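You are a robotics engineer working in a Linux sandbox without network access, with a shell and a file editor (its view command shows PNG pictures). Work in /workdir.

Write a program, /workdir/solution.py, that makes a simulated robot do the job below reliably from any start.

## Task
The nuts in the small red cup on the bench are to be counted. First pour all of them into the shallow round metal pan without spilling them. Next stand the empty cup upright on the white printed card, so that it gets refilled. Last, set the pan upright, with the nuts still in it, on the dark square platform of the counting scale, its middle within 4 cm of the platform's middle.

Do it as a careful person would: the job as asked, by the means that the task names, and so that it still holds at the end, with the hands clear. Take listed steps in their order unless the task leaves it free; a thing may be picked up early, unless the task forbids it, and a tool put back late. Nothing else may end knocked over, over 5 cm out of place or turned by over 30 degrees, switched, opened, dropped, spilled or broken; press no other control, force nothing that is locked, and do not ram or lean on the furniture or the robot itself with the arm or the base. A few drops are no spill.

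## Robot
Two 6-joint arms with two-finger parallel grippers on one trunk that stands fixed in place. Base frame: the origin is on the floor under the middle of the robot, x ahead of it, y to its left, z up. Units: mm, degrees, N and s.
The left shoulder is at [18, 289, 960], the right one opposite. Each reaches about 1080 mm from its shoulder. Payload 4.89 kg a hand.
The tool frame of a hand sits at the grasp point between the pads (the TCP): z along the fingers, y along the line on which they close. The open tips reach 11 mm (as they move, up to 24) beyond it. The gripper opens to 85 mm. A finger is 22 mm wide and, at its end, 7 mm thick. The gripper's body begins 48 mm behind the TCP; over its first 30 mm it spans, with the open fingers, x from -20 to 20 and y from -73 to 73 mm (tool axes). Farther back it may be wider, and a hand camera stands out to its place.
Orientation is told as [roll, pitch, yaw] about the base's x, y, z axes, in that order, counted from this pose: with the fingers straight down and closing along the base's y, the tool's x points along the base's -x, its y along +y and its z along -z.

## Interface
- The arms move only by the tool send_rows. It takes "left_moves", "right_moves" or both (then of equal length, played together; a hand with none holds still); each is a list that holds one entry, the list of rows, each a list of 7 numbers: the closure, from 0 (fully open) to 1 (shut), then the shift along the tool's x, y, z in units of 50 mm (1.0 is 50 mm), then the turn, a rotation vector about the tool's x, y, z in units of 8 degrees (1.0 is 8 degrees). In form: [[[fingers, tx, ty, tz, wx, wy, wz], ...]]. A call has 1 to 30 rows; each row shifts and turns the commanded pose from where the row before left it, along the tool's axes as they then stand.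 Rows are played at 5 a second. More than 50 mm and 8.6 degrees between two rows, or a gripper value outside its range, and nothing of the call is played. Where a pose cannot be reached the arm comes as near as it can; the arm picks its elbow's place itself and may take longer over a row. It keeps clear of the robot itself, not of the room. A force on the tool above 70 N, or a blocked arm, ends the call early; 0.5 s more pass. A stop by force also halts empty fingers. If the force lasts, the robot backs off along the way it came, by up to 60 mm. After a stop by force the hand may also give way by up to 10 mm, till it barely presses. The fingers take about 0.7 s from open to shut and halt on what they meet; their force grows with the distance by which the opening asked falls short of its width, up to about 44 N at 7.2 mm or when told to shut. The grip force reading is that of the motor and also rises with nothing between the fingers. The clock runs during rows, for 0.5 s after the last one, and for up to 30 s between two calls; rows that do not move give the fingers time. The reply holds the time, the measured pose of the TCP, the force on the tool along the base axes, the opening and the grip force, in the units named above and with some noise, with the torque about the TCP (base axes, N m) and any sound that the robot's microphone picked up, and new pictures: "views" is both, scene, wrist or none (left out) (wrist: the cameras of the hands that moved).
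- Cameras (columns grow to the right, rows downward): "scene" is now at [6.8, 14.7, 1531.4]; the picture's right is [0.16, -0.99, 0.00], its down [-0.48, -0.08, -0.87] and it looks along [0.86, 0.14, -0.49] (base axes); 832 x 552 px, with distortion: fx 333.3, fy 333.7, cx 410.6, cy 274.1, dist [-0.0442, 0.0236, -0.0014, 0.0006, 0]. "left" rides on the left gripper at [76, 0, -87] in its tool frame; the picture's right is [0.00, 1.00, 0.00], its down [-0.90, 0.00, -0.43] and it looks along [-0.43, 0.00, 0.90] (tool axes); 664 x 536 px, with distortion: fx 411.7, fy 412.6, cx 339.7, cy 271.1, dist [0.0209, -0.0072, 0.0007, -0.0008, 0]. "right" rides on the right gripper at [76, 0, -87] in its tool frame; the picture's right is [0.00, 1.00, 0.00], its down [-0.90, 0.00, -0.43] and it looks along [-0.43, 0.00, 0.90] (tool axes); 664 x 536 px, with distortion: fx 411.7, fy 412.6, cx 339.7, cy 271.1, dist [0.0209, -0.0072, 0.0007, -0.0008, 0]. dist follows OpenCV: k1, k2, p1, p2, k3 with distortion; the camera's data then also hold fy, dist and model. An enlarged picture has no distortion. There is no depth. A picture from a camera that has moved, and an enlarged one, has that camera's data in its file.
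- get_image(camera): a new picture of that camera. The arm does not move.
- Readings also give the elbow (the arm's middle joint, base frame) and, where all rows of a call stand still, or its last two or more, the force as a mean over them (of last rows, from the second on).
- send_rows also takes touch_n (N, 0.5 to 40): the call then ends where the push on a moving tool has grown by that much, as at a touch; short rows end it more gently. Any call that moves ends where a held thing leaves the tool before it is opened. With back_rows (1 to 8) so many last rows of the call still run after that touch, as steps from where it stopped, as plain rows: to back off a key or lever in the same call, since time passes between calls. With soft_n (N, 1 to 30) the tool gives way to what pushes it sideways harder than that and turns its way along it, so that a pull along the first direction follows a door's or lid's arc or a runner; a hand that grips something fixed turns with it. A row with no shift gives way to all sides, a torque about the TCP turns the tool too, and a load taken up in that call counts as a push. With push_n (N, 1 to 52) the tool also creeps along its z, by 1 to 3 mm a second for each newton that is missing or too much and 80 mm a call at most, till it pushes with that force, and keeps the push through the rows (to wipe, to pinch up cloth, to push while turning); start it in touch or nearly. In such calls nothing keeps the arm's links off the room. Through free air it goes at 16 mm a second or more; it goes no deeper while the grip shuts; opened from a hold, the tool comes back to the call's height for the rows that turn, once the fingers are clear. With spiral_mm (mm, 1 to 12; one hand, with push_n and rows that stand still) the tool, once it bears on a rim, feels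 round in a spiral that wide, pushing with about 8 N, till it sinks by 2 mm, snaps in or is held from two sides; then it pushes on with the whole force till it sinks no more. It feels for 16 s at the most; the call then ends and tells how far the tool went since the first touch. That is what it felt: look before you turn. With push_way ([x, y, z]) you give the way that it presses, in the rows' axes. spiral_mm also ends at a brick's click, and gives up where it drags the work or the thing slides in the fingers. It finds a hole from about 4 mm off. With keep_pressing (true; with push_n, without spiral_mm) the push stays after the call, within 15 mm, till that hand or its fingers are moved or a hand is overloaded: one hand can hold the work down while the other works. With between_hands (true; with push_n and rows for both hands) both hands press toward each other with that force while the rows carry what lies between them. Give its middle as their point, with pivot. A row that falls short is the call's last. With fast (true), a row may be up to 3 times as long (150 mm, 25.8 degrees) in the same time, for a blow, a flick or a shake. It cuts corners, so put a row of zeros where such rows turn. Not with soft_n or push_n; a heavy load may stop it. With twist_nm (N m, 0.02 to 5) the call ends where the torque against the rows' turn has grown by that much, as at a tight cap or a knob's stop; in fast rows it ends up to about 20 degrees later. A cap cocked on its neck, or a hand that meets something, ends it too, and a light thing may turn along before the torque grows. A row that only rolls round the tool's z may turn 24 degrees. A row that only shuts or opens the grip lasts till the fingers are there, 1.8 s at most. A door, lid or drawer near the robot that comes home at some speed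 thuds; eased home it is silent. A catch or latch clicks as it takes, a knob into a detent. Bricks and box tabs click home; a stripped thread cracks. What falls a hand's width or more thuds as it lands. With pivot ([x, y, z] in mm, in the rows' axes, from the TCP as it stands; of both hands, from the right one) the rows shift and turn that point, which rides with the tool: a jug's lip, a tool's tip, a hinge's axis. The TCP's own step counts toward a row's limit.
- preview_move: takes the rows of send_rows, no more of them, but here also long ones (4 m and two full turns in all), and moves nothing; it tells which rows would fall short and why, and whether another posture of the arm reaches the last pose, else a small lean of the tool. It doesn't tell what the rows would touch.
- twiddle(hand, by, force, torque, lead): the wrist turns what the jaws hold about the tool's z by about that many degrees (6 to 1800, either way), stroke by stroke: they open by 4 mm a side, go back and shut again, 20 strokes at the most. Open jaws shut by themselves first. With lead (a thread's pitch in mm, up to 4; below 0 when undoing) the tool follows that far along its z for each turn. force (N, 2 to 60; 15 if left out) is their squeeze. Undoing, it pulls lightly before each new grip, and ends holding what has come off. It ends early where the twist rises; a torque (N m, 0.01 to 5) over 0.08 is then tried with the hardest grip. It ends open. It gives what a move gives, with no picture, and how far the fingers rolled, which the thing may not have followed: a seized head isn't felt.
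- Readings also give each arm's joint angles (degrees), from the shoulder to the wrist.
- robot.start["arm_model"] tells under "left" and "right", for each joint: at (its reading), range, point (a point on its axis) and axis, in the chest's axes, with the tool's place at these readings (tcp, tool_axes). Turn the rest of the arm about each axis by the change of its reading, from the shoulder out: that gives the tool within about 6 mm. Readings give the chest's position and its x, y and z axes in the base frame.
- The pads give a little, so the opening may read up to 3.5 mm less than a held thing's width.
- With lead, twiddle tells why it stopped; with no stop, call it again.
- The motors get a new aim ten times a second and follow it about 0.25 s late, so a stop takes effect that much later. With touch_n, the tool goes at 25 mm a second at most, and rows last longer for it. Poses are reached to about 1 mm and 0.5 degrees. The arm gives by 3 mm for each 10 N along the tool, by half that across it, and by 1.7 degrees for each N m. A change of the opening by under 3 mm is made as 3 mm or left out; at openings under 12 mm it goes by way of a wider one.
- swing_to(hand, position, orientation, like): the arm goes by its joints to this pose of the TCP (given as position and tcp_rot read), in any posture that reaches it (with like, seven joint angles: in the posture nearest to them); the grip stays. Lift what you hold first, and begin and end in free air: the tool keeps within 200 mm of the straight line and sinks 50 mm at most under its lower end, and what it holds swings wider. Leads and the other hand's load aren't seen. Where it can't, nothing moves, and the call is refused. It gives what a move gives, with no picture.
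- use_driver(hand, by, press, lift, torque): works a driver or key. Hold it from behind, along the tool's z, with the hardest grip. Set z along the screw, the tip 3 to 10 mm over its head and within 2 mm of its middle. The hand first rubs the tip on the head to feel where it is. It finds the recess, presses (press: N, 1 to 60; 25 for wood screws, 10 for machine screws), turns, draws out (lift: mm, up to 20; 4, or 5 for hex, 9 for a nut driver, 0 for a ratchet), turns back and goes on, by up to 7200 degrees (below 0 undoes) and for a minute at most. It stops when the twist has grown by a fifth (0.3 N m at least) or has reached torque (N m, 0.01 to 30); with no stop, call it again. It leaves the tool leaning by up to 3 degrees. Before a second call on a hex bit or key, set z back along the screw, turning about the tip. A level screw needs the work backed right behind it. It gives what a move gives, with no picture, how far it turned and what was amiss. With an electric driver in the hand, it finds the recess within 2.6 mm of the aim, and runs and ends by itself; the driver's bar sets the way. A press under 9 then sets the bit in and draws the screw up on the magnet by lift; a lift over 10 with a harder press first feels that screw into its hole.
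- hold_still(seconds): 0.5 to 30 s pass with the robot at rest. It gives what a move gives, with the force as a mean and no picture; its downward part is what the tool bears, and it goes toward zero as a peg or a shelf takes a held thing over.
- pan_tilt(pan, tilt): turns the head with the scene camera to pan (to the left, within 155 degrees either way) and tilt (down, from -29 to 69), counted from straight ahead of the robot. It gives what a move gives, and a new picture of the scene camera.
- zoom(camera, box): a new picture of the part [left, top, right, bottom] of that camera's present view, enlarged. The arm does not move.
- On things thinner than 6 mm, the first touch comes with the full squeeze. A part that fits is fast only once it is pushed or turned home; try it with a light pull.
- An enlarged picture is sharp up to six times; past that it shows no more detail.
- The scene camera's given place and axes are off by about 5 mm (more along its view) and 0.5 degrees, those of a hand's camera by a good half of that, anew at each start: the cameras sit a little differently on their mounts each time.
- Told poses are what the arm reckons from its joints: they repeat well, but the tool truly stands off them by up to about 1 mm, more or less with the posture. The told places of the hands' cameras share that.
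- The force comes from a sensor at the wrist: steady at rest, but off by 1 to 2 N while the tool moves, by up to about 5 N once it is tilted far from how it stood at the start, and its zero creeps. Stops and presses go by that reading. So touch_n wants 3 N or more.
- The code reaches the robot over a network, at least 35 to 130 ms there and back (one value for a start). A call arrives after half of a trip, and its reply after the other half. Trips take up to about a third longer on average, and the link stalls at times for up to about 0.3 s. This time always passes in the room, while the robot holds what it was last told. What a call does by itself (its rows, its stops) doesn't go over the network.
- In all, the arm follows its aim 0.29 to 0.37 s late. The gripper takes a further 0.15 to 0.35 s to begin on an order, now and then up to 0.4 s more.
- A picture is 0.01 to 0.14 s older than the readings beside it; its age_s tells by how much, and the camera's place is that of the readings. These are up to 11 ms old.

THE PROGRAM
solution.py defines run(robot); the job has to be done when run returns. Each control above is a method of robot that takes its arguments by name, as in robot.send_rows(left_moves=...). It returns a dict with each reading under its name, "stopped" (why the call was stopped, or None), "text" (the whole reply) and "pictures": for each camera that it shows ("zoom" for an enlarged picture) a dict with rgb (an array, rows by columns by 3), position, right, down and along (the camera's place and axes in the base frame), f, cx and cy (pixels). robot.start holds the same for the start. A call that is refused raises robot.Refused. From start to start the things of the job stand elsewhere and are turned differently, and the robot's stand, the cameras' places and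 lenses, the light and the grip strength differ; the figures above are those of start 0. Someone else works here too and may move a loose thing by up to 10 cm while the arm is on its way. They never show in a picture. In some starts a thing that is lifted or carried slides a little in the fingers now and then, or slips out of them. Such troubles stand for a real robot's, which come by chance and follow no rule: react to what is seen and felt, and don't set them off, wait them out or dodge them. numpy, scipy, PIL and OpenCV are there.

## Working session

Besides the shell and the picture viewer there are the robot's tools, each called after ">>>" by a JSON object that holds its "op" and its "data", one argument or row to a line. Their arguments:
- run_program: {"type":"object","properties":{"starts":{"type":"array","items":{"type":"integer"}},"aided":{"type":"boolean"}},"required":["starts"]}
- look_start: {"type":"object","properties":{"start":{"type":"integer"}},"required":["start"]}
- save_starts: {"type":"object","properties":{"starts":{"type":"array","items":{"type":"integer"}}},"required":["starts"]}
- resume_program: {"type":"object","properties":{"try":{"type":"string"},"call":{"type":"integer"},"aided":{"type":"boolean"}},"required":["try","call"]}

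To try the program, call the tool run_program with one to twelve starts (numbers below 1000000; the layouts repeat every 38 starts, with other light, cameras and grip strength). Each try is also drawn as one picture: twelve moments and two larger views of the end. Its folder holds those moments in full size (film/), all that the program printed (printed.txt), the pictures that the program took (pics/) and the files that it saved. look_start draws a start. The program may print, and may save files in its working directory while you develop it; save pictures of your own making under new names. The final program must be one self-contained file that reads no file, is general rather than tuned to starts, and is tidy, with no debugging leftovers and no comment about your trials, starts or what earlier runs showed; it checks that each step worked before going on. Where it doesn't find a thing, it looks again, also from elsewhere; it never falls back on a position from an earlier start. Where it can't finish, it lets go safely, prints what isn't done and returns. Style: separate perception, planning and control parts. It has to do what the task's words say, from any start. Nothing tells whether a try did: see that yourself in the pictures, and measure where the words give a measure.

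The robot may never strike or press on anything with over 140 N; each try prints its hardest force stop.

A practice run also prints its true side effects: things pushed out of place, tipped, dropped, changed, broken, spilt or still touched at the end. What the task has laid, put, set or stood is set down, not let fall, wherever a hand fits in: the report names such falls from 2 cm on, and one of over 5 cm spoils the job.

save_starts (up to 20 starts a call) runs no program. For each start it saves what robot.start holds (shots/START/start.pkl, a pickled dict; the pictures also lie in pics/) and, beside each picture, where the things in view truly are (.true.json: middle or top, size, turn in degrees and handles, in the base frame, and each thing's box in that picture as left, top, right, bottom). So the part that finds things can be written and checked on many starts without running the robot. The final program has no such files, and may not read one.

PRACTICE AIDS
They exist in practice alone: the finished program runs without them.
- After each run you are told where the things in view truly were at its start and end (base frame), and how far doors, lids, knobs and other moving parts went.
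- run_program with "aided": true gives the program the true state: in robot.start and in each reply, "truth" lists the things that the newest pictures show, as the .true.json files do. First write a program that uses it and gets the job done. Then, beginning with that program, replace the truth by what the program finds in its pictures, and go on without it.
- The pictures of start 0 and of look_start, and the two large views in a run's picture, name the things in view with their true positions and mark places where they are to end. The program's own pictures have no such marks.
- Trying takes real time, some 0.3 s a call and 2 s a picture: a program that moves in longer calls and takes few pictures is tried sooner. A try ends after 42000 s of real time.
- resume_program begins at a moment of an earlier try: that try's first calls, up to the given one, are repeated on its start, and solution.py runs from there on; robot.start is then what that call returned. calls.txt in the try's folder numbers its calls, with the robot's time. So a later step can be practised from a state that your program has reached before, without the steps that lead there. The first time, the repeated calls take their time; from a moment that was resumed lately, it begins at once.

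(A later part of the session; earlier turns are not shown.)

```bash
cd /workdir && cat dev/p_task.py
```

```text
# =================================================================================================
# The job
# =================================================================================================

class Job:
    LEFT_REST = shift([430.0, 430.0, 1250.0]) @ FINGERS_DOWN
    RIGHT_ASIDE = shift([430.0, -430.0, 1250.0]) @ FINGERS_DOWN
    RIGHT_REST = shift([560.0, -440.0, 1130.0]) @ turn(Z, 25) @ side_grasp(30, 0)
    TRIES = 5

    def __init__(self, robot):
        self.link = Link(robot)
        self.left = Arm(self.link, "left", flipped=False)
        self.right = Arm(self.link, "right", flipped=True)
        self.pan_planner = PanPlanner(self.left.kinematics)
        self.cup_planner = CupPlanner(self.right.kinematics)
        self.world = self.card = self.platform = None
        self.last_seen = {}     # where each thing's middle was last known to be
        self.bias = {}          # each hand camera's error, learnt from a vessel that still stood
        self.bad_pinches = []   # azimuths around the pan at which its wall could not be pinched
        self.poured = False

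    def run(self):
        steps = [("find the things", self.survey),
                 ("pour the nuts into the pan", self.pour_nuts),
                 ("stand the cup on the card", self.stand_cup_on_card),
                 ("set the pan on the scale", self.set_pan_on_scale)]
        for number, (name, step) in enumerate(steps):
            if not self.persist(name, step):
                print("Not done:", "; ".join(name for name, _ in steps[number:]))
                return
        print("Done: the nuts are in the pan, the cup is on the card, the pan is on the scale.")

    def persist(self, name, step):
        """Does a step. After any trouble the hands are freed, and it begins anew by looking."""
        for _ in range(self.TRIES):
            try:
                step()
                return True
            except Trouble as trouble:
                print(f"Trying to {name}: {trouble}.")
                self.free_hands()
        return False

    # ---- Looking --------------------------------------------------------------------------------

    def survey(self):
        """Finds the four things with the head, measures them with the hands, and maps the rest."""
        self.left.move([self.LEFT_REST], Arm.BRISK)
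        if self.right.reading("joint angles")[5] > 0:
            self.right.move([self.RIGHT_ASIDE], Arm.BRISK)
        overview = self.link.look_over_bench()
        self.right.swing(self.RIGHT_REST)
        rough = {name: self.spot(name, overview) for name in FINDERS}
        for name in FINDERS:
            if rough[name] is None:
                self.search(name)

        views = [overview]
        for name, azimuths in (("platform", (-35, -25, -50)), ("pan", (-60, -45, -30))):
            views.append(self.watch(self.last_seen[name], azimuths))
            if self.spot(name, views[-1]) is None:
                self.search(name)
        if rough["platform"] is not None:
            overview.position += self.last_seen["platform"] - rough["platform"]
        views.append(self.right.look())
        for name in ("cup", "card"):
            self.spot(name, overview)

        things = [self.last_seen["cup"] + CUP.surface(), self.last_seen["pan"] + PAN.surface(),
                  transform(self.card, box_corners(CARD_SIZE, 0.0)),
                  transform(self.platform, np.vstack([
                      box_corners(PLATFORM_SIZE, PLATFORM_LIP),
                      box_corners(SCALE_SIZE, SCALE_HEIGHT) + (BENCH_Z - PLATFORM_Z) * Z]))]
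        known = [things] + [things + finger_outlines(view, arm.camera) for view, arm in
                            zip(views[1:], (self.left, self.left, self.right))]
        self.world = replace(World.from_relief(*bench_relief(views, known, self.platform)),
                             cup=self.last_seen["cup"], pan=self.last_seen["pan"])

    def spot(self, name, view, anywhere=False):
        """Looks for a thing in the view and notes where it is. Returns its middle, or None."""
        found = FINDERS[name](view, None if anywhere else self.last_seen.get(name))
        if found is None:
            return None
        if name in ("card", "platform"):
            setattr(self, name, found)
            found = place_of(found)
        self.note(name, found)
        return found

    def note(self, name, place):
        self.last_seen[name] = place
        if self.world is not None and name in ("cup", "pan"):
            self.world = replace(self.world, **{name: place})

    def watch(self, target, azimuths=(-60, -70, -50, -40)):
        """Brings the left hand's camera to bear on the target, and takes a picture."""
        pose = self.pan_planner.viewpoint(self.left.camera, target, azimuths)
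        if not self.left.is_at(pose):
            self.travel(self.left, pose)
        return self.left.look()

    def locate(self, name):
        """Where the thing is now: seen by the left hand where it last was, or searched for."""
        found = self.spot(name, self.watch(self.last_seen[name]))
        return self.search(name) if found is None else found

    def search(self, name):
        """Looks for a thing from other sides, with the head and with the left hand."""
        def views():
            self.travel(self.right, self.RIGHT_REST)
            if name in self.last_seen:
                yield self.watch(self.last_seen[name], (-20, -35, -50))
            self.travel(self.left, self.LEFT_REST)
            for pan in (0.0, -20.0, 20.0):
                yield self.link.look_over_bench(pan)
            for y in (300.0, 50.0, -200.0, -350.0):
                yield self.watch(np.array([740.0, y, BENCH_Z]), (-30, -50, -70))

        for view in views():
            found = self.spot(name, view, anywhere=True)
            if found is not None:
                closer = self.spot(name, self.watch(found, (-35, -50, -65)))
                return found if closer is None else closer
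        raise Trouble(f"the {name} is nowhere in sight")

    # ---- Moving ---------------------------------------------------------------------------------

    def planner_of(self, arm):
        return self.pan_planner if arm is self.left else self.cup_planner

    def travel(self, arm, goal):
        """Takes the hand, and what it holds, to the goal by a free way."""
        if arm.grasp is None:
            spheres, pace = hand_spheres(arm.width), Arm.BRISK
        else:
            vessel = PAN if arm is self.left else CUP
            spheres, pace = loaded_hand(arm.width, vessel, arm.grasp), Arm.LOADED
        if self.world is None:
            arm.move([goal], pace)
        else:
            arm.move(self.planner_of(arm).route(self.world, arm.pose, goal, spheres), pace)

    def free_hands(self):
        """Sets down whatever is held, on the bench if there is a way, and lifts the hands clear."""
        for arm, put_back in ((self.right, self.put_cup_back), (self.left, self.put_pan_back)):
            for _ in range(3):
                try:
                    if arm.grasp is not None:
                        put_back()
                    self.withdraw(arm)
                    break
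                except Trouble as trouble:
                    print(f"Freeing the {arm.hand} hand: {trouble}.")

    def withdraw(self, arm):
        """Opens an empty hand and, if it is low over the bench, draws it back and up."""
        arm.grasp = None
        if arm.pose[2, 3] < BENCH_Z + 150:
            arm.set_opening(FULL_OPENING if arm is self.right else PAN_OPENING)
            clear = arm.pose @ shift(-50 * Z)
            arm.move([clear, shift(60 * Z) @ clear], Arm.GENTLE)

    # ---- The cup --------------------------------------------------------------------------------

    def take_cup(self):
        """Grasps the cup from the side, looking again at each stop on the way in, and lifts it."""
        arm = self.right
        arm.set_opening(FULL_OPENING)
        tool, grasp = self.plan_cup_grasp()
        station = 0
        for _ in range(12):
            pose = self.cup_planner.stations(tool)[station]
            if station == 0:
                self.travel(arm, pose)
            else:
                arm.move([pose], Arm.GENTLE, touch_n=10)
            expected = place_of(tool @ np.linalg.inv(grasp))
            if station == 2:
                break
            seen = self.spot("cup", arm.look())
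            if seen is not None and level_distance(seen, expected) < 10:
                tool = shift(seen - expected) @ tool
                station += 1
                continue
            arm.move(self.cup_planner.stations(tool)[:1], Arm.GENTLE)
            if seen is None:
                self.search("cup")
            tool, grasp = self.plan_cup_grasp()
            station = 0
        else:
            raise Trouble("the cup does not stay in one place")

        seen = held_cup(arm.look(), arm.pose, grasp)
        if seen is None or level_distance(place_of(seen), place_of(grasp)) > 9:
            raise Trouble("the cup is not between the fingers")
        arm.set_opening(0.0)
        seen = held_cup(arm.look(), arm.pose, grasp)
        if seen is None or abs(arm.width - CUP_WIDTH) > 5:
            raise Trouble("the fingers did not close on the cup")
        arm.grasp, self.bias["cup"] = grasp, np.linalg.inv(seen) @ grasp
        self.last_seen["cup"] = place_of(arm.load_pose) * [1, 1, 0] + BENCH_Z * Z
        self.world = replace(self.world, cup=None)
        arm.move([shift(CARRY_HEIGHT * Z) @ arm.pose], Arm.GENTLE)
        self.check_cup()

    def plan_cup_grasp(self):
        """The best grasp from which the rest of the cup's errand can be done."""
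        for tool, grasp in self.cup_planner.grasps(self.world, self.world.cup):
            if self.poured or self.cup_planner.pour(replace(self.world, cup=None), grasp):
                return tool, grasp
        raise Trouble("the hand has no room to take the cup for pouring")

    def see_cup_in_hand(self):
        """Measures how the cup sits in the fingers now. Returns the picture."""
        arm = self.right
        view = arm.look()
        seen = held_cup(view, arm.pose, arm.grasp @ np.linalg.inv(self.bias["cup"]))
        if abs(arm.width - CUP_WIDTH) > 12 or (seen is None and arm.width < CUP_WIDTH - 5):
            self.last_seen["cup"] = place_of(arm.load_pose) * [1, 1, 0] + BENCH_Z * Z
            arm.grasp = None
            raise Trouble("the cup has slipped out of the fingers")
        if seen is not None:
            arm.grasp = seen @ self.bias["cup"]
        return view

    def check_cup(self):
        """Measures the grasp, and gives it up if it is no longer a safe one."""
        view = self.see_cup_in_hand()
        if not 24 < self.right.grasp[2, 3] < CUP.height - 20:
            raise Trouble("the cup has slid in the fingers")
        return view

    def put_cup(self, foot):
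        """Stands the held cup down there, lets go and draws the hand back."""
        self.hover_cup(foot)
        self.release_cup(foot)

    def hover_cup(self, foot):
        arm = self.right
        tool = self.cup_planner.set_down(self.world, foot, arm.grasp)
        self.travel(arm, shift(CARRY_HEIGHT * Z) @ tool)
        self.see_cup_in_hand()

    def release_cup(self, foot):
        arm = self.right
        heading = azimuth_of(arm.load_pose[:3, 0])
        arm.move([shift(foot + CARRY_HEIGHT * Z) @ turn(Z, heading) @ arm.grasp], Arm.GENTLE)
        for _ in range(3):
            arm.lower_onto(foot[2], touch=3.5)
            self.see_cup_in_hand()
            if arm.load_pose[2, 3] < foot[2] + 8:
                break
        else:
            arm.move([shift(CARRY_HEIGHT * Z) @ arm.pose], Arm.GENTLE)
            raise Trouble("something is in the way under the cup")
        self.note("cup", place_of(arm.load_pose) * [1, 1, 0] + BENCH_Z * Z)
        arm.set_opening(FULL_OPENING)
        arm.grasp = None
        arm.move(self.cup_planner.stations(arm.pose)[1::-1], Arm.GENTLE)

    def put_cup_back(self):
        try:
            self.see_cup_in_hand()
        except Trouble:
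            return
        taken = [(self.world.pan, PAN.rim_radius + CUP.rim_radius + 15),
                 (self.last_seen["card"], 0 if self.poured else 100)]
        here = place_of(self.right.load_pose)
        for foot in free_places(self.world, CUP, taken, here)[:200]:
            if self.cup_planner.headings(self.world, foot, self.right.grasp)[1].max() > 12:
                self.put_cup(foot)
                return
        raise Trouble("there is no free place for the cup")

    def pour_nuts(self):
        arm = self.right
        self.locate("pan")
        if self.spot("cup", self.left.look()) is None and self.spot("cup", arm.look()) is None:
            self.search("cup")
        grasp = side_grasp(*CupPlanner.GRASPS[0])
        if self.cup_planner.pour(replace(self.world, cup=None), grasp) is None:
            self.bring_pan_nearer(grasp)
        self.watch(self.world.pan)
        self.take_cup()

        for _ in range(self.TRIES):
            pan = self.locate("pan")
            pour = self.cup_planner.pour(self.world, arm.grasp)
            if pour is None:
                raise Trouble("the pan is out of reach for pouring")
            self.travel(arm, pour.poses[0])
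            self.check_cup()
            if self.pan_is_still_at(pan) and self.tip_cup(pour, pan):
                break
        else:
            raise Trouble("the pan does not stay in one place")
        if nuts_in_cup(self.see_cup_in_hand(), arm.load_pose @ self.cup_bias_in_room()):
            raise Trouble("there are still nuts in the cup")
        self.poured = True

    def cup_bias_in_room(self):
        grasp = self.right.grasp
        return grasp @ self.bias["cup"] @ np.linalg.inv(grasp)

    def pan_is_still_at(self, place):
        seen = find_pan(self.left.look(), place)
        return seen is not None and level_distance(seen, place) < 8

    def tip_cup(self, pour, pan):
        """Tips the cup in stages and turns it back up. False if the pan was moved meanwhile."""
        arm = self.right
        tilt = 0.0
        try:
            for next_tilt in (40.0, 70.0, 90.0, 100.0, 110.0, 120.0, 130.0, 140.0):
                grasp = arm.grasp
                tilt, poses = next_tilt, pour.between(tilt, next_tilt)[1:]
                arm.move(poses, Arm.POURING if tilt > 70 else Arm.GENTLE)
                view = self.see_cup_in_hand()
                if tilt <= 100 and not self.pan_is_still_at(pan):
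                    return False
                if np.linalg.norm(place_of(arm.grasp) - place_of(grasp)) > 4:
                    refitted = self.cup_planner.lowest_pour(self.world, pour.cups, arm.grasp)
                    if refitted is None:
                        raise Trouble("the cup has slid in the fingers")
                    pour = refitted
                    arm.move(pour.between(tilt, tilt), Arm.POURING)
            for _ in range(3):
                arm.wait(1.0)
                view = self.see_cup_in_hand()
                if not nuts_in_cup(view, arm.load_pose @ self.cup_bias_in_room()):
                    break
                arm.move([shift(6 * Z) @ arm.pose, arm.pose] * 4, Arm.GENTLE)
            return True
        finally:
            if arm.grasp is not None:
                reached = 10 * np.floor(tilt_of(arm.load_pose) / 10 + 0.2)
                arm.move(pour.between(max(min(reached, tilt), 0), 0), Arm.LOADED)

    def stand_cup_on_card(self):
        arm = self.right
        if arm.grasp is None:
            self.locate("cup")
            self.travel(self.left, self.LEFT_REST)
            self.take_cup()
        self.hover_cup(self.last_seen["card"])
        for _ in range(self.TRIES):
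            card = self.locate("card")
            hovering = place_of(arm.load_pose)
            seen = find_cup(self.left.look(), hovering, floor=hovering[2])
            if seen is not None and level_distance(seen, hovering) < 15:
                card = card + hovering - seen
            if level_distance(card, hovering) < 25:
                break
            self.travel(self.left, self.LEFT_REST)
            self.hover_cup(card)
        else:
            raise Trouble("the card does not stay in one place")
        self.release_cup(card)
        self.check_cup_on_card(arm.look())

    def check_cup_on_card(self, view):
        cup, card = (self.spot(name, view) for name in ("cup", "card"))
        if cup is None or card is None:
            view = self.watch(self.last_seen["cup"])
            cup, card = (self.spot(name, view) for name in ("cup", "card"))
        if cup is None:
            raise Trouble("the cup does not stand where it was put")
        if card is None:
            raise Trouble("the card does not show under the cup")
        offset = np.abs(transform(np.linalg.inv(self.card), cup[None])[0, :2])
        LOG.append(('oncard', offset))
        if np.any(offset > np.divide(CARD_SIZE, 2) - CUP.foot_radius + 6):
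            raise Trouble("the cup stands off the middle of the card")

    # ---- The pan --------------------------------------------------------------------------------

    def bring_pan_nearer(self, grasp):
        """Moves the empty pan to a free place where the right hand can pour into it."""
        taken = [(self.world.cup, PAN.rim_radius + CUP.rim_radius + 60),
                 (self.last_seen["card"], PAN.rim_radius + 130)]
        toward = 0.75 * self.world.pan + 0.25 * self.right.kinematics.base
        for foot in free_places(self.world, PAN, taken, toward)[:120:3]:
            world = replace(self.world, pan=foot)
            if (self.cup_planner.pour(replace(world, cup=None), grasp)
                    and self.cup_planner.grasps(world, world.cup)
                    and self.pan_planner.transfers(self.world, foot)):
                self.carry_pan(foot)
                return
        raise Trouble("there is no place for the pan within the right hand's reach")

    def carry_pan(self, goal):
        arm = self.left
        put = self.take_pan(goal)
        heading = azimuth_of((put @ np.linalg.inv(arm.grasp))[:3, 0])
        above = shift(goal + (CARRY_HEIGHT + PLATFORM_LIP) * Z) @ turn(Z, heading)
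        self.travel(arm, above @ arm.grasp)
        self.see_pan_in_hand()
        self.release_pan(goal)

    def plan_pan_transfer(self, goal):
        for pick, put, grasp in self.pan_planner.transfers(self.world, goal):
            azimuth = azimuth_of(place_of(pick) - self.world.pan)
            if all(abs((azimuth - bad + 180) % 360 - 180) > 35 for bad in self.bad_pinches[-2:]):
                return pick, put, grasp
        raise Trouble("the left hand has no room to take the pan there")

    def take_pan(self, goal):
        """Pinches the pan's wall and lifts it a little. Returns the tool's pose for the goal."""
        arm = self.left
        arm.set_opening(PAN_OPENING)
        for _ in range(self.TRIES):
            pick, put, grasp = self.plan_pan_transfer(goal)
            expected = self.world.pan
            self.travel(arm, pick @ shift(-PanPlanner.BACK_OFF * Z))
            seen = self.spot("pan", arm.look())
            if seen is None:
                self.search("pan")
            elif level_distance(seen, expected) < 15:
                pick = shift(seen - expected) @ pick
                break
        else:
            raise Trouble("the pan does not stay in one place")

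        self.bad_pinches.append(azimuth_of(place_of(pick) - self.world.pan))
        arm.move([pick @ shift(-45 * Z)], Arm.GENTLE)
        arm.move([pick], Arm.POURING, touch_n=8)
        arm.set_opening(0.0)
        seen = held_pan(arm.look(), arm.pose, grasp)
        if seen is None or not 1.2 < arm.width < 6:
            raise Trouble("the fingers did not close on the pan's bare wall")
        self.bad_pinches.pop()
        arm.grasp = seen
        self.world = replace(self.world, pan=None)
        arm.move([shift(CARRY_HEIGHT * Z) @ arm.pose], Arm.GENTLE)
        self.see_pan_in_hand()
        if arm.grasp[2, 3] > grasp[2, 3] + 12 or tilt_of(arm.load_pose) > 12:
            raise Trouble("the pan has slid in the fingers")
        return put

    def see_pan_in_hand(self):
        arm = self.left
        seen = held_pan(arm.look(), arm.pose, arm.grasp)
        if arm.width < 1.2:
            self.last_seen["pan"] = place_of(arm.load_pose) * [1, 1, 0] + BENCH_Z * Z
            arm.grasp = None
            raise Trouble("the pan has slipped out of the fingers")
        if seen is not None:
            arm.grasp = seen

    def release_pan(self, foot):
        arm = self.left
        heading = azimuth_of(arm.load_pose[:3, 0])
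        arm.move([shift(foot + CARRY_HEIGHT * Z) @ turn(Z, heading) @ arm.grasp], Arm.GENTLE)
        for _ in range(3):
            arm.lower_onto(foot[2], touch=4.5)
            self.see_pan_in_hand()
            if arm.load_pose[2, 3] < foot[2] + 7:
                break
        else:
            arm.move([shift(CARRY_HEIGHT * Z) @ arm.pose], Arm.GENTLE)
            raise Trouble("something is in the way under the pan")
        self.note("pan", place_of(arm.load_pose) * [1, 1, 0] + foot[2] * Z)
        arm.set_opening(PAN_OPENING)
        arm.grasp = None
        arm.move([arm.pose @ shift(-PanPlanner.BACK_OFF * Z)], Arm.GENTLE)

    def put_pan_back(self):
        try:
            self.see_pan_in_hand()
        except Trouble:
            return
        arm = self.left
        here = place_of(arm.load_pose)
        foot = self.last_seen["pan"]
        if self.poured and level_distance(here, self.last_seen["platform"]) < 40:
            foot = self.last_seen["platform"]
        heading = azimuth_of(arm.load_pose[:3, 0])
        self.travel(arm, shift(foot + CARRY_HEIGHT * Z) @ turn(Z, heading) @ arm.grasp)
        self.release_pan(foot)

    def set_pan_on_scale(self):
        self.travel(self.right, self.RIGHT_REST)
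        if not self.pan_is_on_platform():
            self.locate("platform")
            self.locate("pan")
            self.carry_pan(self.last_seen["platform"])
            if not self.pan_is_on_platform():
                raise Trouble("the pan does not stand in the middle of the platform")
        self.travel(self.left, self.LEFT_REST)

    def pan_is_on_platform(self):
        platform = self.last_seen["platform"]
        if level_distance(self.last_seen["pan"], platform) > 100:
            return False
        pan = find_pan(self.watch(platform), platform, floor=PLATFORM_Z)
        return pan is not None and level_distance(pan, platform) < 30


def run(robot):
    Job(robot).run()
```

```bash
cd /workdir && cat dev/dbg.py dev/build.sh dev/lg.py dev/mont.py; ls runs/008_start1 | head -20; python3 dev/lg.py runs/008_start1/log.txt 36 110 | cut -c1-190
```

```text
# ---- development only ----
import pickle, sys, time, traceback
_f=open('log.txt','w')
def _w(*a): print(*a,file=_f,flush=True)
_S={'truth':{},'n':0,'pic':0,'job':None}
def _r(v): return np.round(v,1).tolist() if isinstance(v,(np.ndarray,float,np.floating)) else v
class _Log:
    def append(s,e): _w('      .',*[round(float(x),2) if isinstance(x,(float,np.floating)) else _r(x) for x in e])
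LOG=_Log()
_N={'cup':'nut cup','pan':'soil pan','card':'test card','platform':'counting scale pan top'}
def _true(name):
    t=_S['truth'].get(_N[name]); return None if t is None else np.array(t.get('centre',t.get('top')))
_call=Link.call
def _dcall(self,control,**kw):
    rep=_call(self,control,**kw); _S['n']+=1
    for t in rep.get('truth') or []:
        old=_S['truth'].get(t['name']); _S['truth'][t['name']]=t
        if old and t['name'] in _N.values() and 'centre' in t:
            d=np.array(t['centre'])-old['centre']; j=_S['job']
            held=(t['name']=='nut cup' and j.right.closure==1) or (t['name']=='soil pan' and j.left.closure==1)
            if np.linalg.norm(d)>2.5 and not held: _w('!! MOVED',t['name'],old['centre'],'->',t['centre'],'tilt',t['tilt'])
    st=' < '.join(f.name for f in traceback.extract_stack()[::-1] if f.name in vars(Job) and f.name not in('run','persist'))
    h='left' if ('left_moves' in kw or kw.get('camera')=='left') else 'right'
    extra=''
    if control=='send_rows':
        extra=f"{h} n={len(kw[h+'_moves'][0])} p={rep[h+'_position']} w={rep[h+'_width']} F={rep[h+'_ft_force']} {(rep['stopped'] or '')[:110]}"
        j=_S['job']; arm=getattr(j,h); nm='cup' if h=='right' else 'pan'
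        if arm.closure==1 and _true(nm) is not None: extra+=f" inhand={np.round(transform(np.linalg.inv(arm.pose),_true(nm)[None])[0]).tolist()} tilt={_S['truth'][_N[nm]]['tilt']}"
    for c,p in (rep.get('pictures') or {}).items():
        if control in('get_image','zoom'):
            extra+=c; j=_S['job']
            pickle.dump(dict(pic={k:v for k,v in p.items() if k!='rgb'},cam=c,truth=dict(_S['truth']),where=st,tool={a.hand:a.pose for a in(j.left,j.right)},grasp={a.hand:a.grasp for a in(j.left,j.right)},seen=dict(j.last_seen)),open(f"v{_S['n']:03d}.pkl",'wb'))
            cv2.imwrite(f"v{_S['n']:03d}.jpg",p['rgb'][...,::-1],[cv2.IMWRITE_JPEG_QUALITY,97,cv2.IMWRITE_JPEG_SAMPLING_FACTOR,cv2.IMWRITE_JPEG_SAMPLING_FACTOR_444])
    snd=[l for l in rep['text'].split('\n') if 'sound' in l.lower() or 'heard' in l.lower()]
    _w(f"{_S['n']} t={rep.get('t')} {control} [{st}] {extra}",*snd)
    return rep
Link.call=_dcall
_spot=Job.spot
def _dspot(self,name,view,anywhere=False):
    r=_spot(self,name,view,anywhere); t=_true(name)
    _w('   spot',name,None if r is None else _r(r),'' if r is None or t is None else f'err {_r((r-t)[:2])}'); return r
Job.spot=_dspot
def _wrap_inhand(meth,nm,hand,V):
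    f=getattr(Job,meth)
    def g(self):
        r=f(self); arm=getattr(self,hand); t=_true(nm); c=transform(arm.load_pose,np.array([[0,0,V.height/2]]))[0]
        _w('   inhand',nm,'grasp',_r(place_of(arm.grasp)),'tilt',_r(tilt_of(arm.load_pose)),'' if t is None else f"err {_r(c-t)} true tilt {_S['truth'][_N[nm]]['tilt']}"); return r
    setattr(Job,meth,g)
_wrap_inhand('see_cup_in_hand','cup','right',CUP); _wrap_inhand('see_pan_in_hand','pan','left',PAN)
_rel=bench_relief
def bench_relief(views,known,platform):
    r=_rel(views,known,platform); pickle.dump(dict(known=known,platform=platform,out=r,pos=[v.position for v in views]),open('relief.pkl','wb')); return r
_print=print
def print(*a,**k):
    _print(*a,**k)
    if 'file' not in k: _w('PRINT',*a)
def run(robot):
    for t in robot.start.get('truth') or []: _S['truth'][t['name']]=t
    j=_S['job']=Job(robot); j.run()
#!/bin/bash
cd /workdir/dev
if [ "$1" = final ]; then cat p_base.py p_see.py p_plan.py p_ctrl.py p_task.py | grep -v 'LOG.append' > ../solution.py
else cat p_base.py p_see.py p_plan.py p_ctrl.py p_task.py dbg.py $1 > ../solution.py; fi
python3 -m py_compile ../solution.py
import sys,re
lines=open(sys.argv[1]).read().split('\n'); a,b=int(sys.argv[2]),int(sys.argv[3]); n=0; out=''
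for l in lines:
    m=re.match(r'(\d+) t=(\S+) (\w+) \[(\w*)[^\]]*\] ?(.*)',l)
    if m:
        n=int(m[1])
        if a<=n<=b:
            e=re.sub(r' F=\[[^,]*, [^,]*, ',' Fz=[',m[5]); e=re.sub(r'\.\d(?=[,\]])','',e).replace(', ',',').replace('stopped in row','STOP')
            out+=f"\n{n} {m[4]} {e if m[3] in('send_rows','get_image') else m[3]}"
    elif a<=n<=b: out+=' |'+l.strip().replace(', ',',')
print(out)
import sys, cv2, numpy as np
out=sys.argv[1]; cols=int(sys.argv[2]); W=int(sys.argv[3]); fs=sys.argv[4:]
H=int(W*0.78); T=[]
for f in fs:
    im=cv2.imread(f); s=min(W/im.shape[1],H/im.shape[0]); im=cv2.resize(im,None,fx=s,fy=s,interpolation=cv2.INTER_AREA if s<1 else cv2.INTER_CUBIC)
    t=np.zeros((H,W,3),np.uint8); t[:im.shape[0],:im.shape[1]]=im[:H,:W]; cv2.putText(t,f.split('/')[-1][:-4],(4,16),0,.5,(0,255,0),1); T.append(t)
while len(T)%cols: T.append(T[0]*0)
cv2.imwrite(out,np.vstack([np.hstack(T[i:i+cols]) for i in range(0,len(T),cols)]))
calls.txt
film
film.png
log.txt
pics
printed.txt
relief.pkl
solution.py
v004.jpg
v004.pkl
v007.jpg
v007.pkl
v009.jpg
v009.pkl
v010.jpg
v010.pkl
v012.jpg
v012.pkl
v013.jpg
v013.pkl

36 tip_cup right n=14 p=[749,145,967] w=67.2 Fz=[0]  inhand=[-2,0,3] tilt=90
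37 see_cup_in_hand right |. held 0.84 |inhand cup grasp [-2.9,-0.1,40.4] tilt 90.7 err [0.7,0.1,-0.6] true tilt 90
38 pan_is_still_at left |. 0.62 0.68
39 tip_cup right n=7 p=[744,149,968] w=67.2 Fz=[0]  inhand=[-2,-0,3] tilt=100
40 see_cup_in_hand right |. held 0.92 |inhand cup grasp [-3.3,-0.1,41.0] tilt 100.6 err [1.1,0.1,-0.6] true tilt 100
41 pan_is_still_at left |. 0.62 0.59
42 tip_cup right n=21 p=[750,143,979] w=67.2 Fz=[-0]  inhand=[-2,-0,2] tilt=1
43 watch left |. 0.62 0.8 |spot pan [711.3,198.7,860.0] err [1.3,-1.3]
44 travel right n=1 p=[751,144,980] w=67.2 Fz=[-0]  inhand=[-2,-0,2] tilt=1
45 see_cup_in_hand right |. held 0.89 |inhand cup grasp [-4.0,-0.7,39.4] tilt 0.3 err [0.0,2.6,0.8] true tilt 1
46 pan_is_still_at left |. 0.62 0.81
47 tip_cup right n=16 p=[759,134,993] w=67.2 Fz=[-0]  inhand=[-2,-0,3] tilt=39
48 see_cup_in_hand right |. held 0.9 |inhand cup grasp [-3.4,-0.5,39.8] tilt 39.7 err [0.2,1.4,-0.2] true tilt 39
49 pan_is_still_at left |. 0.62 0.87
50 tip_cup right n=12 p=[754,138,973] w=67.2 Fz=[-0]  inhand=[-2,-0,3] tilt=69
51 see_cup_in_hand right |. held 0.87 |inhand cup grasp [-3.0,-0.3,40.3] tilt 69.7 err [0.8,0.6,-0.7] true tilt 69
52 pan_is_still_at left |. 0.62 0.8
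53 tip_cup right n=14 p=[749,147,967] w=67.2 Fz=[0]  inhand=[-2,-1,3] tilt=89
54 see_cup_in_hand right |. held 0.85 |inhand cup grasp [-3.4,-0.4,40.6] tilt 90.0 err [0.9,0.6,-0.3] true tilt 89
55 pan_is_still_at left |. 0.62 0.65
56 tip_cup right n=19 p=[751,144,980] w=67.2 Fz=[-0]  inhand=[-2,-0,3] tilt=2
57 watch left |. 0.62 0.82 |spot pan [711.5,198.8,860.0] err [1.5,-1.2]
58 travel right n=1 p=[751,144,980] w=67.2 Fz=[-1]  inhand=[-1,0,3] tilt=1
59 see_cup_in_hand right |. held 0.87 |inhand cup grasp [-3.9,-0.8,39.5] tilt 0.5 err [-0.6,2.7,0.4] true tilt 1
60 pan_is_still_at left |. 0.62 0.8
61 tip_cup right n=16 p=[759,134,993] w=67.2 Fz=[-0]  inhand=[-2,-0,3] tilt=39
62 see_cup_in_hand right |. held 0.92 |inhand cup grasp [-3.4,-0.6,40.1] tilt 39.8 err [0.4,1.8,-0.4] true tilt 39
63 pan_is_still_at left |. 0.62 0.87
64 tip_cup right n=12 p=[755,138,973] w=67.2 Fz=[0]  inhand=[-1,-0,3] tilt=70
65 see_cup_in_hand right |. held 0.89 |inhand cup grasp [-3.0,-0.0,40.0] tilt 70.3 err [0.8,0.5,-0.3] true tilt 70
66 pan_is_still_at left |. 0.62 0.82
67 tip_cup right n=14 p=[750,146,962] w=67.2 Fz=[0]  inhand=[-1,-0,3] tilt=89
68 see_cup_in_hand right |. held 0.85 |inhand cup grasp [-3.1,-0.1,40.4] tilt 90.0 err [0.8,0.2,-0.6] true tilt 89
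69 pan_is_still_at left |. 0.62 0.63
70 tip_cup right n=7 p=[744,152,962] w=67.2 Fz=[0]  inhand=[-1,-0,3] tilt=99
71 see_cup_in_hand right |. held 0.92 |inhand cup grasp [-3.2,-0.2,40.5] tilt 100.0 err [0.9,-0.0,-0.6] true tilt 99
72 pan_is_still_at left |. 0.62 0.55
73 tip_cup right n=21 p=[751,145,980] w=67.2 Fz=[-0]  inhand=[-1,-0,3] tilt=1
74 watch left |. 0.62 0.8 |spot pan [711.4,198.9,860.0] err [1.4,-1.1]
75 travel right n=1 p=[750,144,980] w=67.2 Fz=[-1]  inhand=[-2,-0,3] tilt=2
76 see_cup_in_hand right |. held 0.87 |inhand cup grasp [-4.0,-0.6,39.2] tilt 0.7 err [-0.7,1.7,1.2] true tilt 2
77 pan_is_still_at left |. 0.62 0.8
78 tip_cup right n=16 p=[759,134,992] w=66.8 Fz=[-0]  inhand=[-1,0,4] tilt=39
79 see_cup_in_hand right |. held 0.9 |inhand cup grasp [-4.8,-0.1,39.9] tilt 40.3 err [0.4,1.7,-0.5] true tilt 39
80 pan_is_still_at left |. 0.62 0.87
81 tip_cup right n=12 p=[756,138,972] w=66.8 Fz=[0]  inhand=[-1,-0,4] tilt=69
82 see_cup_in_hand right |. held 0.89 |inhand cup grasp [-3.9,-0.1,39.8] tilt 70.9 err [0.6,0.5,-0.2] true tilt 69
83 pan_is_still_at left |. 0.62 0.82
84 tip_cup right n=14 p=[750,146,966] w=66.8 Fz=[0]  inhand=[-1,-0,3] tilt=90
85 see_cup_in_hand right |. held 0.85 |inhand cup grasp [-4.1,-0.3,40.8] tilt 90.8 err [0.8,-0.2,0.2] true tilt 90
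86 pan_is_still_at left |. 0.62 0.65
87 tip_cup right n=7 p=[744,152,967] w=66.0 Fz=[-0]  inhand=[0,-0,5] tilt=97
88 see_cup_in_hand right |. held 0.81 |inhand cup grasp [-5.2,0.3,40.6] tilt 99.5 err [1.5,-0.3,0.4] true tilt 97
89 pan_is_still_at left |. 0.62 0.58
90 tip_cup right n=21 p=[751,144,980] w=66.0 Fz=[-1]  inhand=[-1,-0,4] tilt=3
91 watch left |. 0.62 0.78 |spot pan [710.9,198.0,860.0] err [0.9,-2.0]
92 travel right n=1 p=[749,142,981] w=66.0 Fz=[-1]  inhand=[-0,-0,5] tilt=3
93 see_cup_in_hand right |. held 0.81 |inhand cup grasp [-5.6,-0.1,39.2] tilt 1.6 err [0.4,1.6,0.4] true tilt 3
94 pan_is_still_at left |. 0.62 0.82
95 tip_cup right n=16 p=[757,132,993] w=66.0 Fz=[0]  inhand=[-0,-1,5] tilt=37
96 see_cup_in_hand right |. held 0.89 |inhand cup grasp [-5.3,0.0,39.6] tilt 39.4 err [1.3,0.7,0.3] true tilt 37
97 pan_is_still_at left |. 0.62 0.86
98 tip_cup right n=12 p=[753,136,973] w=66.0 Fz=[-0]  inhand=[0,-0,5] tilt=68
99 see_cup_in_hand right |. held 0.85 |inhand cup grasp [-4.9,0.3,39.6] tilt 70.0 err [0.7,0.1,0.3] true tilt 68
100 pan_is_still_at left |. 0.62 0.8
101 tip_cup right n=14 p=[747,145,963] w=66.0 Fz=[0]  inhand=[-0,-1,4] tilt=87
102 see_cup_in_hand right |. held 0.77 |inhand cup grasp [-5.3,-0.3,39.7] tilt 89.9 err [1.6,-0.1,-0.1] true tilt 87
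103 pan_is_still_at left |. 0.62 0.62
104 tip_cup right n=7 p=[742,150,961] w=66.0 Fz=[0]  inhand=[-0,-1,4] tilt=97
105 see_cup_in_hand right |. held 0.82 |inhand cup grasp [-5.1,0.1,40.0] tilt 100.1 err [1.8,0.6,0.5] true tilt 97
106 pan_is_still_at left |. 0.62 0.52
107 tip_cup right n=21 p=[749,142,981] w=66.0 Fz=[-0]  inhand=[-1,-0,4] tilt=3 |PRINT Trying to pour the nuts into the pan: the pan does not stay in one place.
108 see_cup_in_hand right |. held 0.79 |inhand cup grasp [-6.0,-0.0,39.0] tilt 1.0 err [1.0,2.1,1.0] true tilt 3
109 travel right n=14 p=[690,61,932] w=65.6 Fz=[0]  inhand=[-1,-0,5] tilt=2
110 see_cup_in_hand right |. held 0.74 |inhand cup grasp [-6.3,0.0,39.3] tilt 2.2 err [2.2,1.0,0.8] true tilt 2
```

```bash
cd /workdir && python3 dev/mont.py dev/m.png 3 560 runs/008_start1/v0{35,38,41,55,72,40}.jpg; python3 dev/lg.py runs/008_start1/log.txt 111 527 | cut -c1-170 | grep -n -E "PRINT|MOVED|STOP|sound" | head -40
```

```text
3:112 release_cup right n=30 p=[689,62,901] w=65.6 Fz=[2] STOP 23 (right hand): the force on the tool changed by as much as was asked; the commanded pose now  inhand=[-0,-0
4:113 see_cup_in_hand right |. held 0.82 |inhand cup grasp [-5.7,0.5,38.4] tilt 0.2 err [1.0,-0.3,1.7] true tilt 4 |!! MOVED nut cup [694.0,65.0,899.0] -> [697.0,66.0,898.0
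107:216 tip_cup right n=21 p=[746,139,981] w=65.2 Fz=[-0]  inhand=[2,0,5] tilt=2 |PRINT Trying to pour the nuts into the pan: the pan does not stay in one place.
112:221 release_cup right n=30 p=[687,59,898] w=65.2 Fz=[3] STOP 24 (right hand): the force on the tool changed by as much as was asked; the commanded pose now  inhand=[2,-0,
246:355 see_cup_in_hand right |. held 0.84 |inhand cup grasp [-6.1,0.3,22.3] tilt 0.2 err [1.9,-0.2,-1.6] true tilt 1 |PRINT Trying to stand the cup on the card: the card doe
251:360 release_cup right n=30 p=[659,-338,883] w=64.0 Fz=[1] STOP 24 (right hand): the force on the tool changed by as much as was asked; the commanded pose now  inhand=[15,
310:419 release_cup right n=30 p=[660,-337,895] w=65.2 Fz=[2] STOP 26 (right hand): the force on the tool changed by as much as was asked; the commanded pose now  inhand=[4,0
329:438 travel left n=19 p=[786,65,1012] w=0.0 Fz=[0] STOP 16 (left hand): the held thing left the tool; the commanded pose is now the measured one inhand=[-6,-34,54] tilt=0 
352:461 watch left |. 0.7 0.58 |spot platform None |PRINT Trying to set the pan on the scale: the platform is nowhere in sight.
374:483 watch left |. 0.7 0.57 |spot platform None |PRINT Trying to set the pan on the scale: the platform is nowhere in sight.
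396:505 watch left |. 0.7 0.57 |spot platform None |PRINT Trying to set the pan on the scale: the platform is nowhere in sight.
418:527 watch left |. 0.7 0.58 |spot platform None |PRINT Trying to set the pan on the scale: the platform is nowhere in sight. |PRINT Not done: set the pan on the scale |
```

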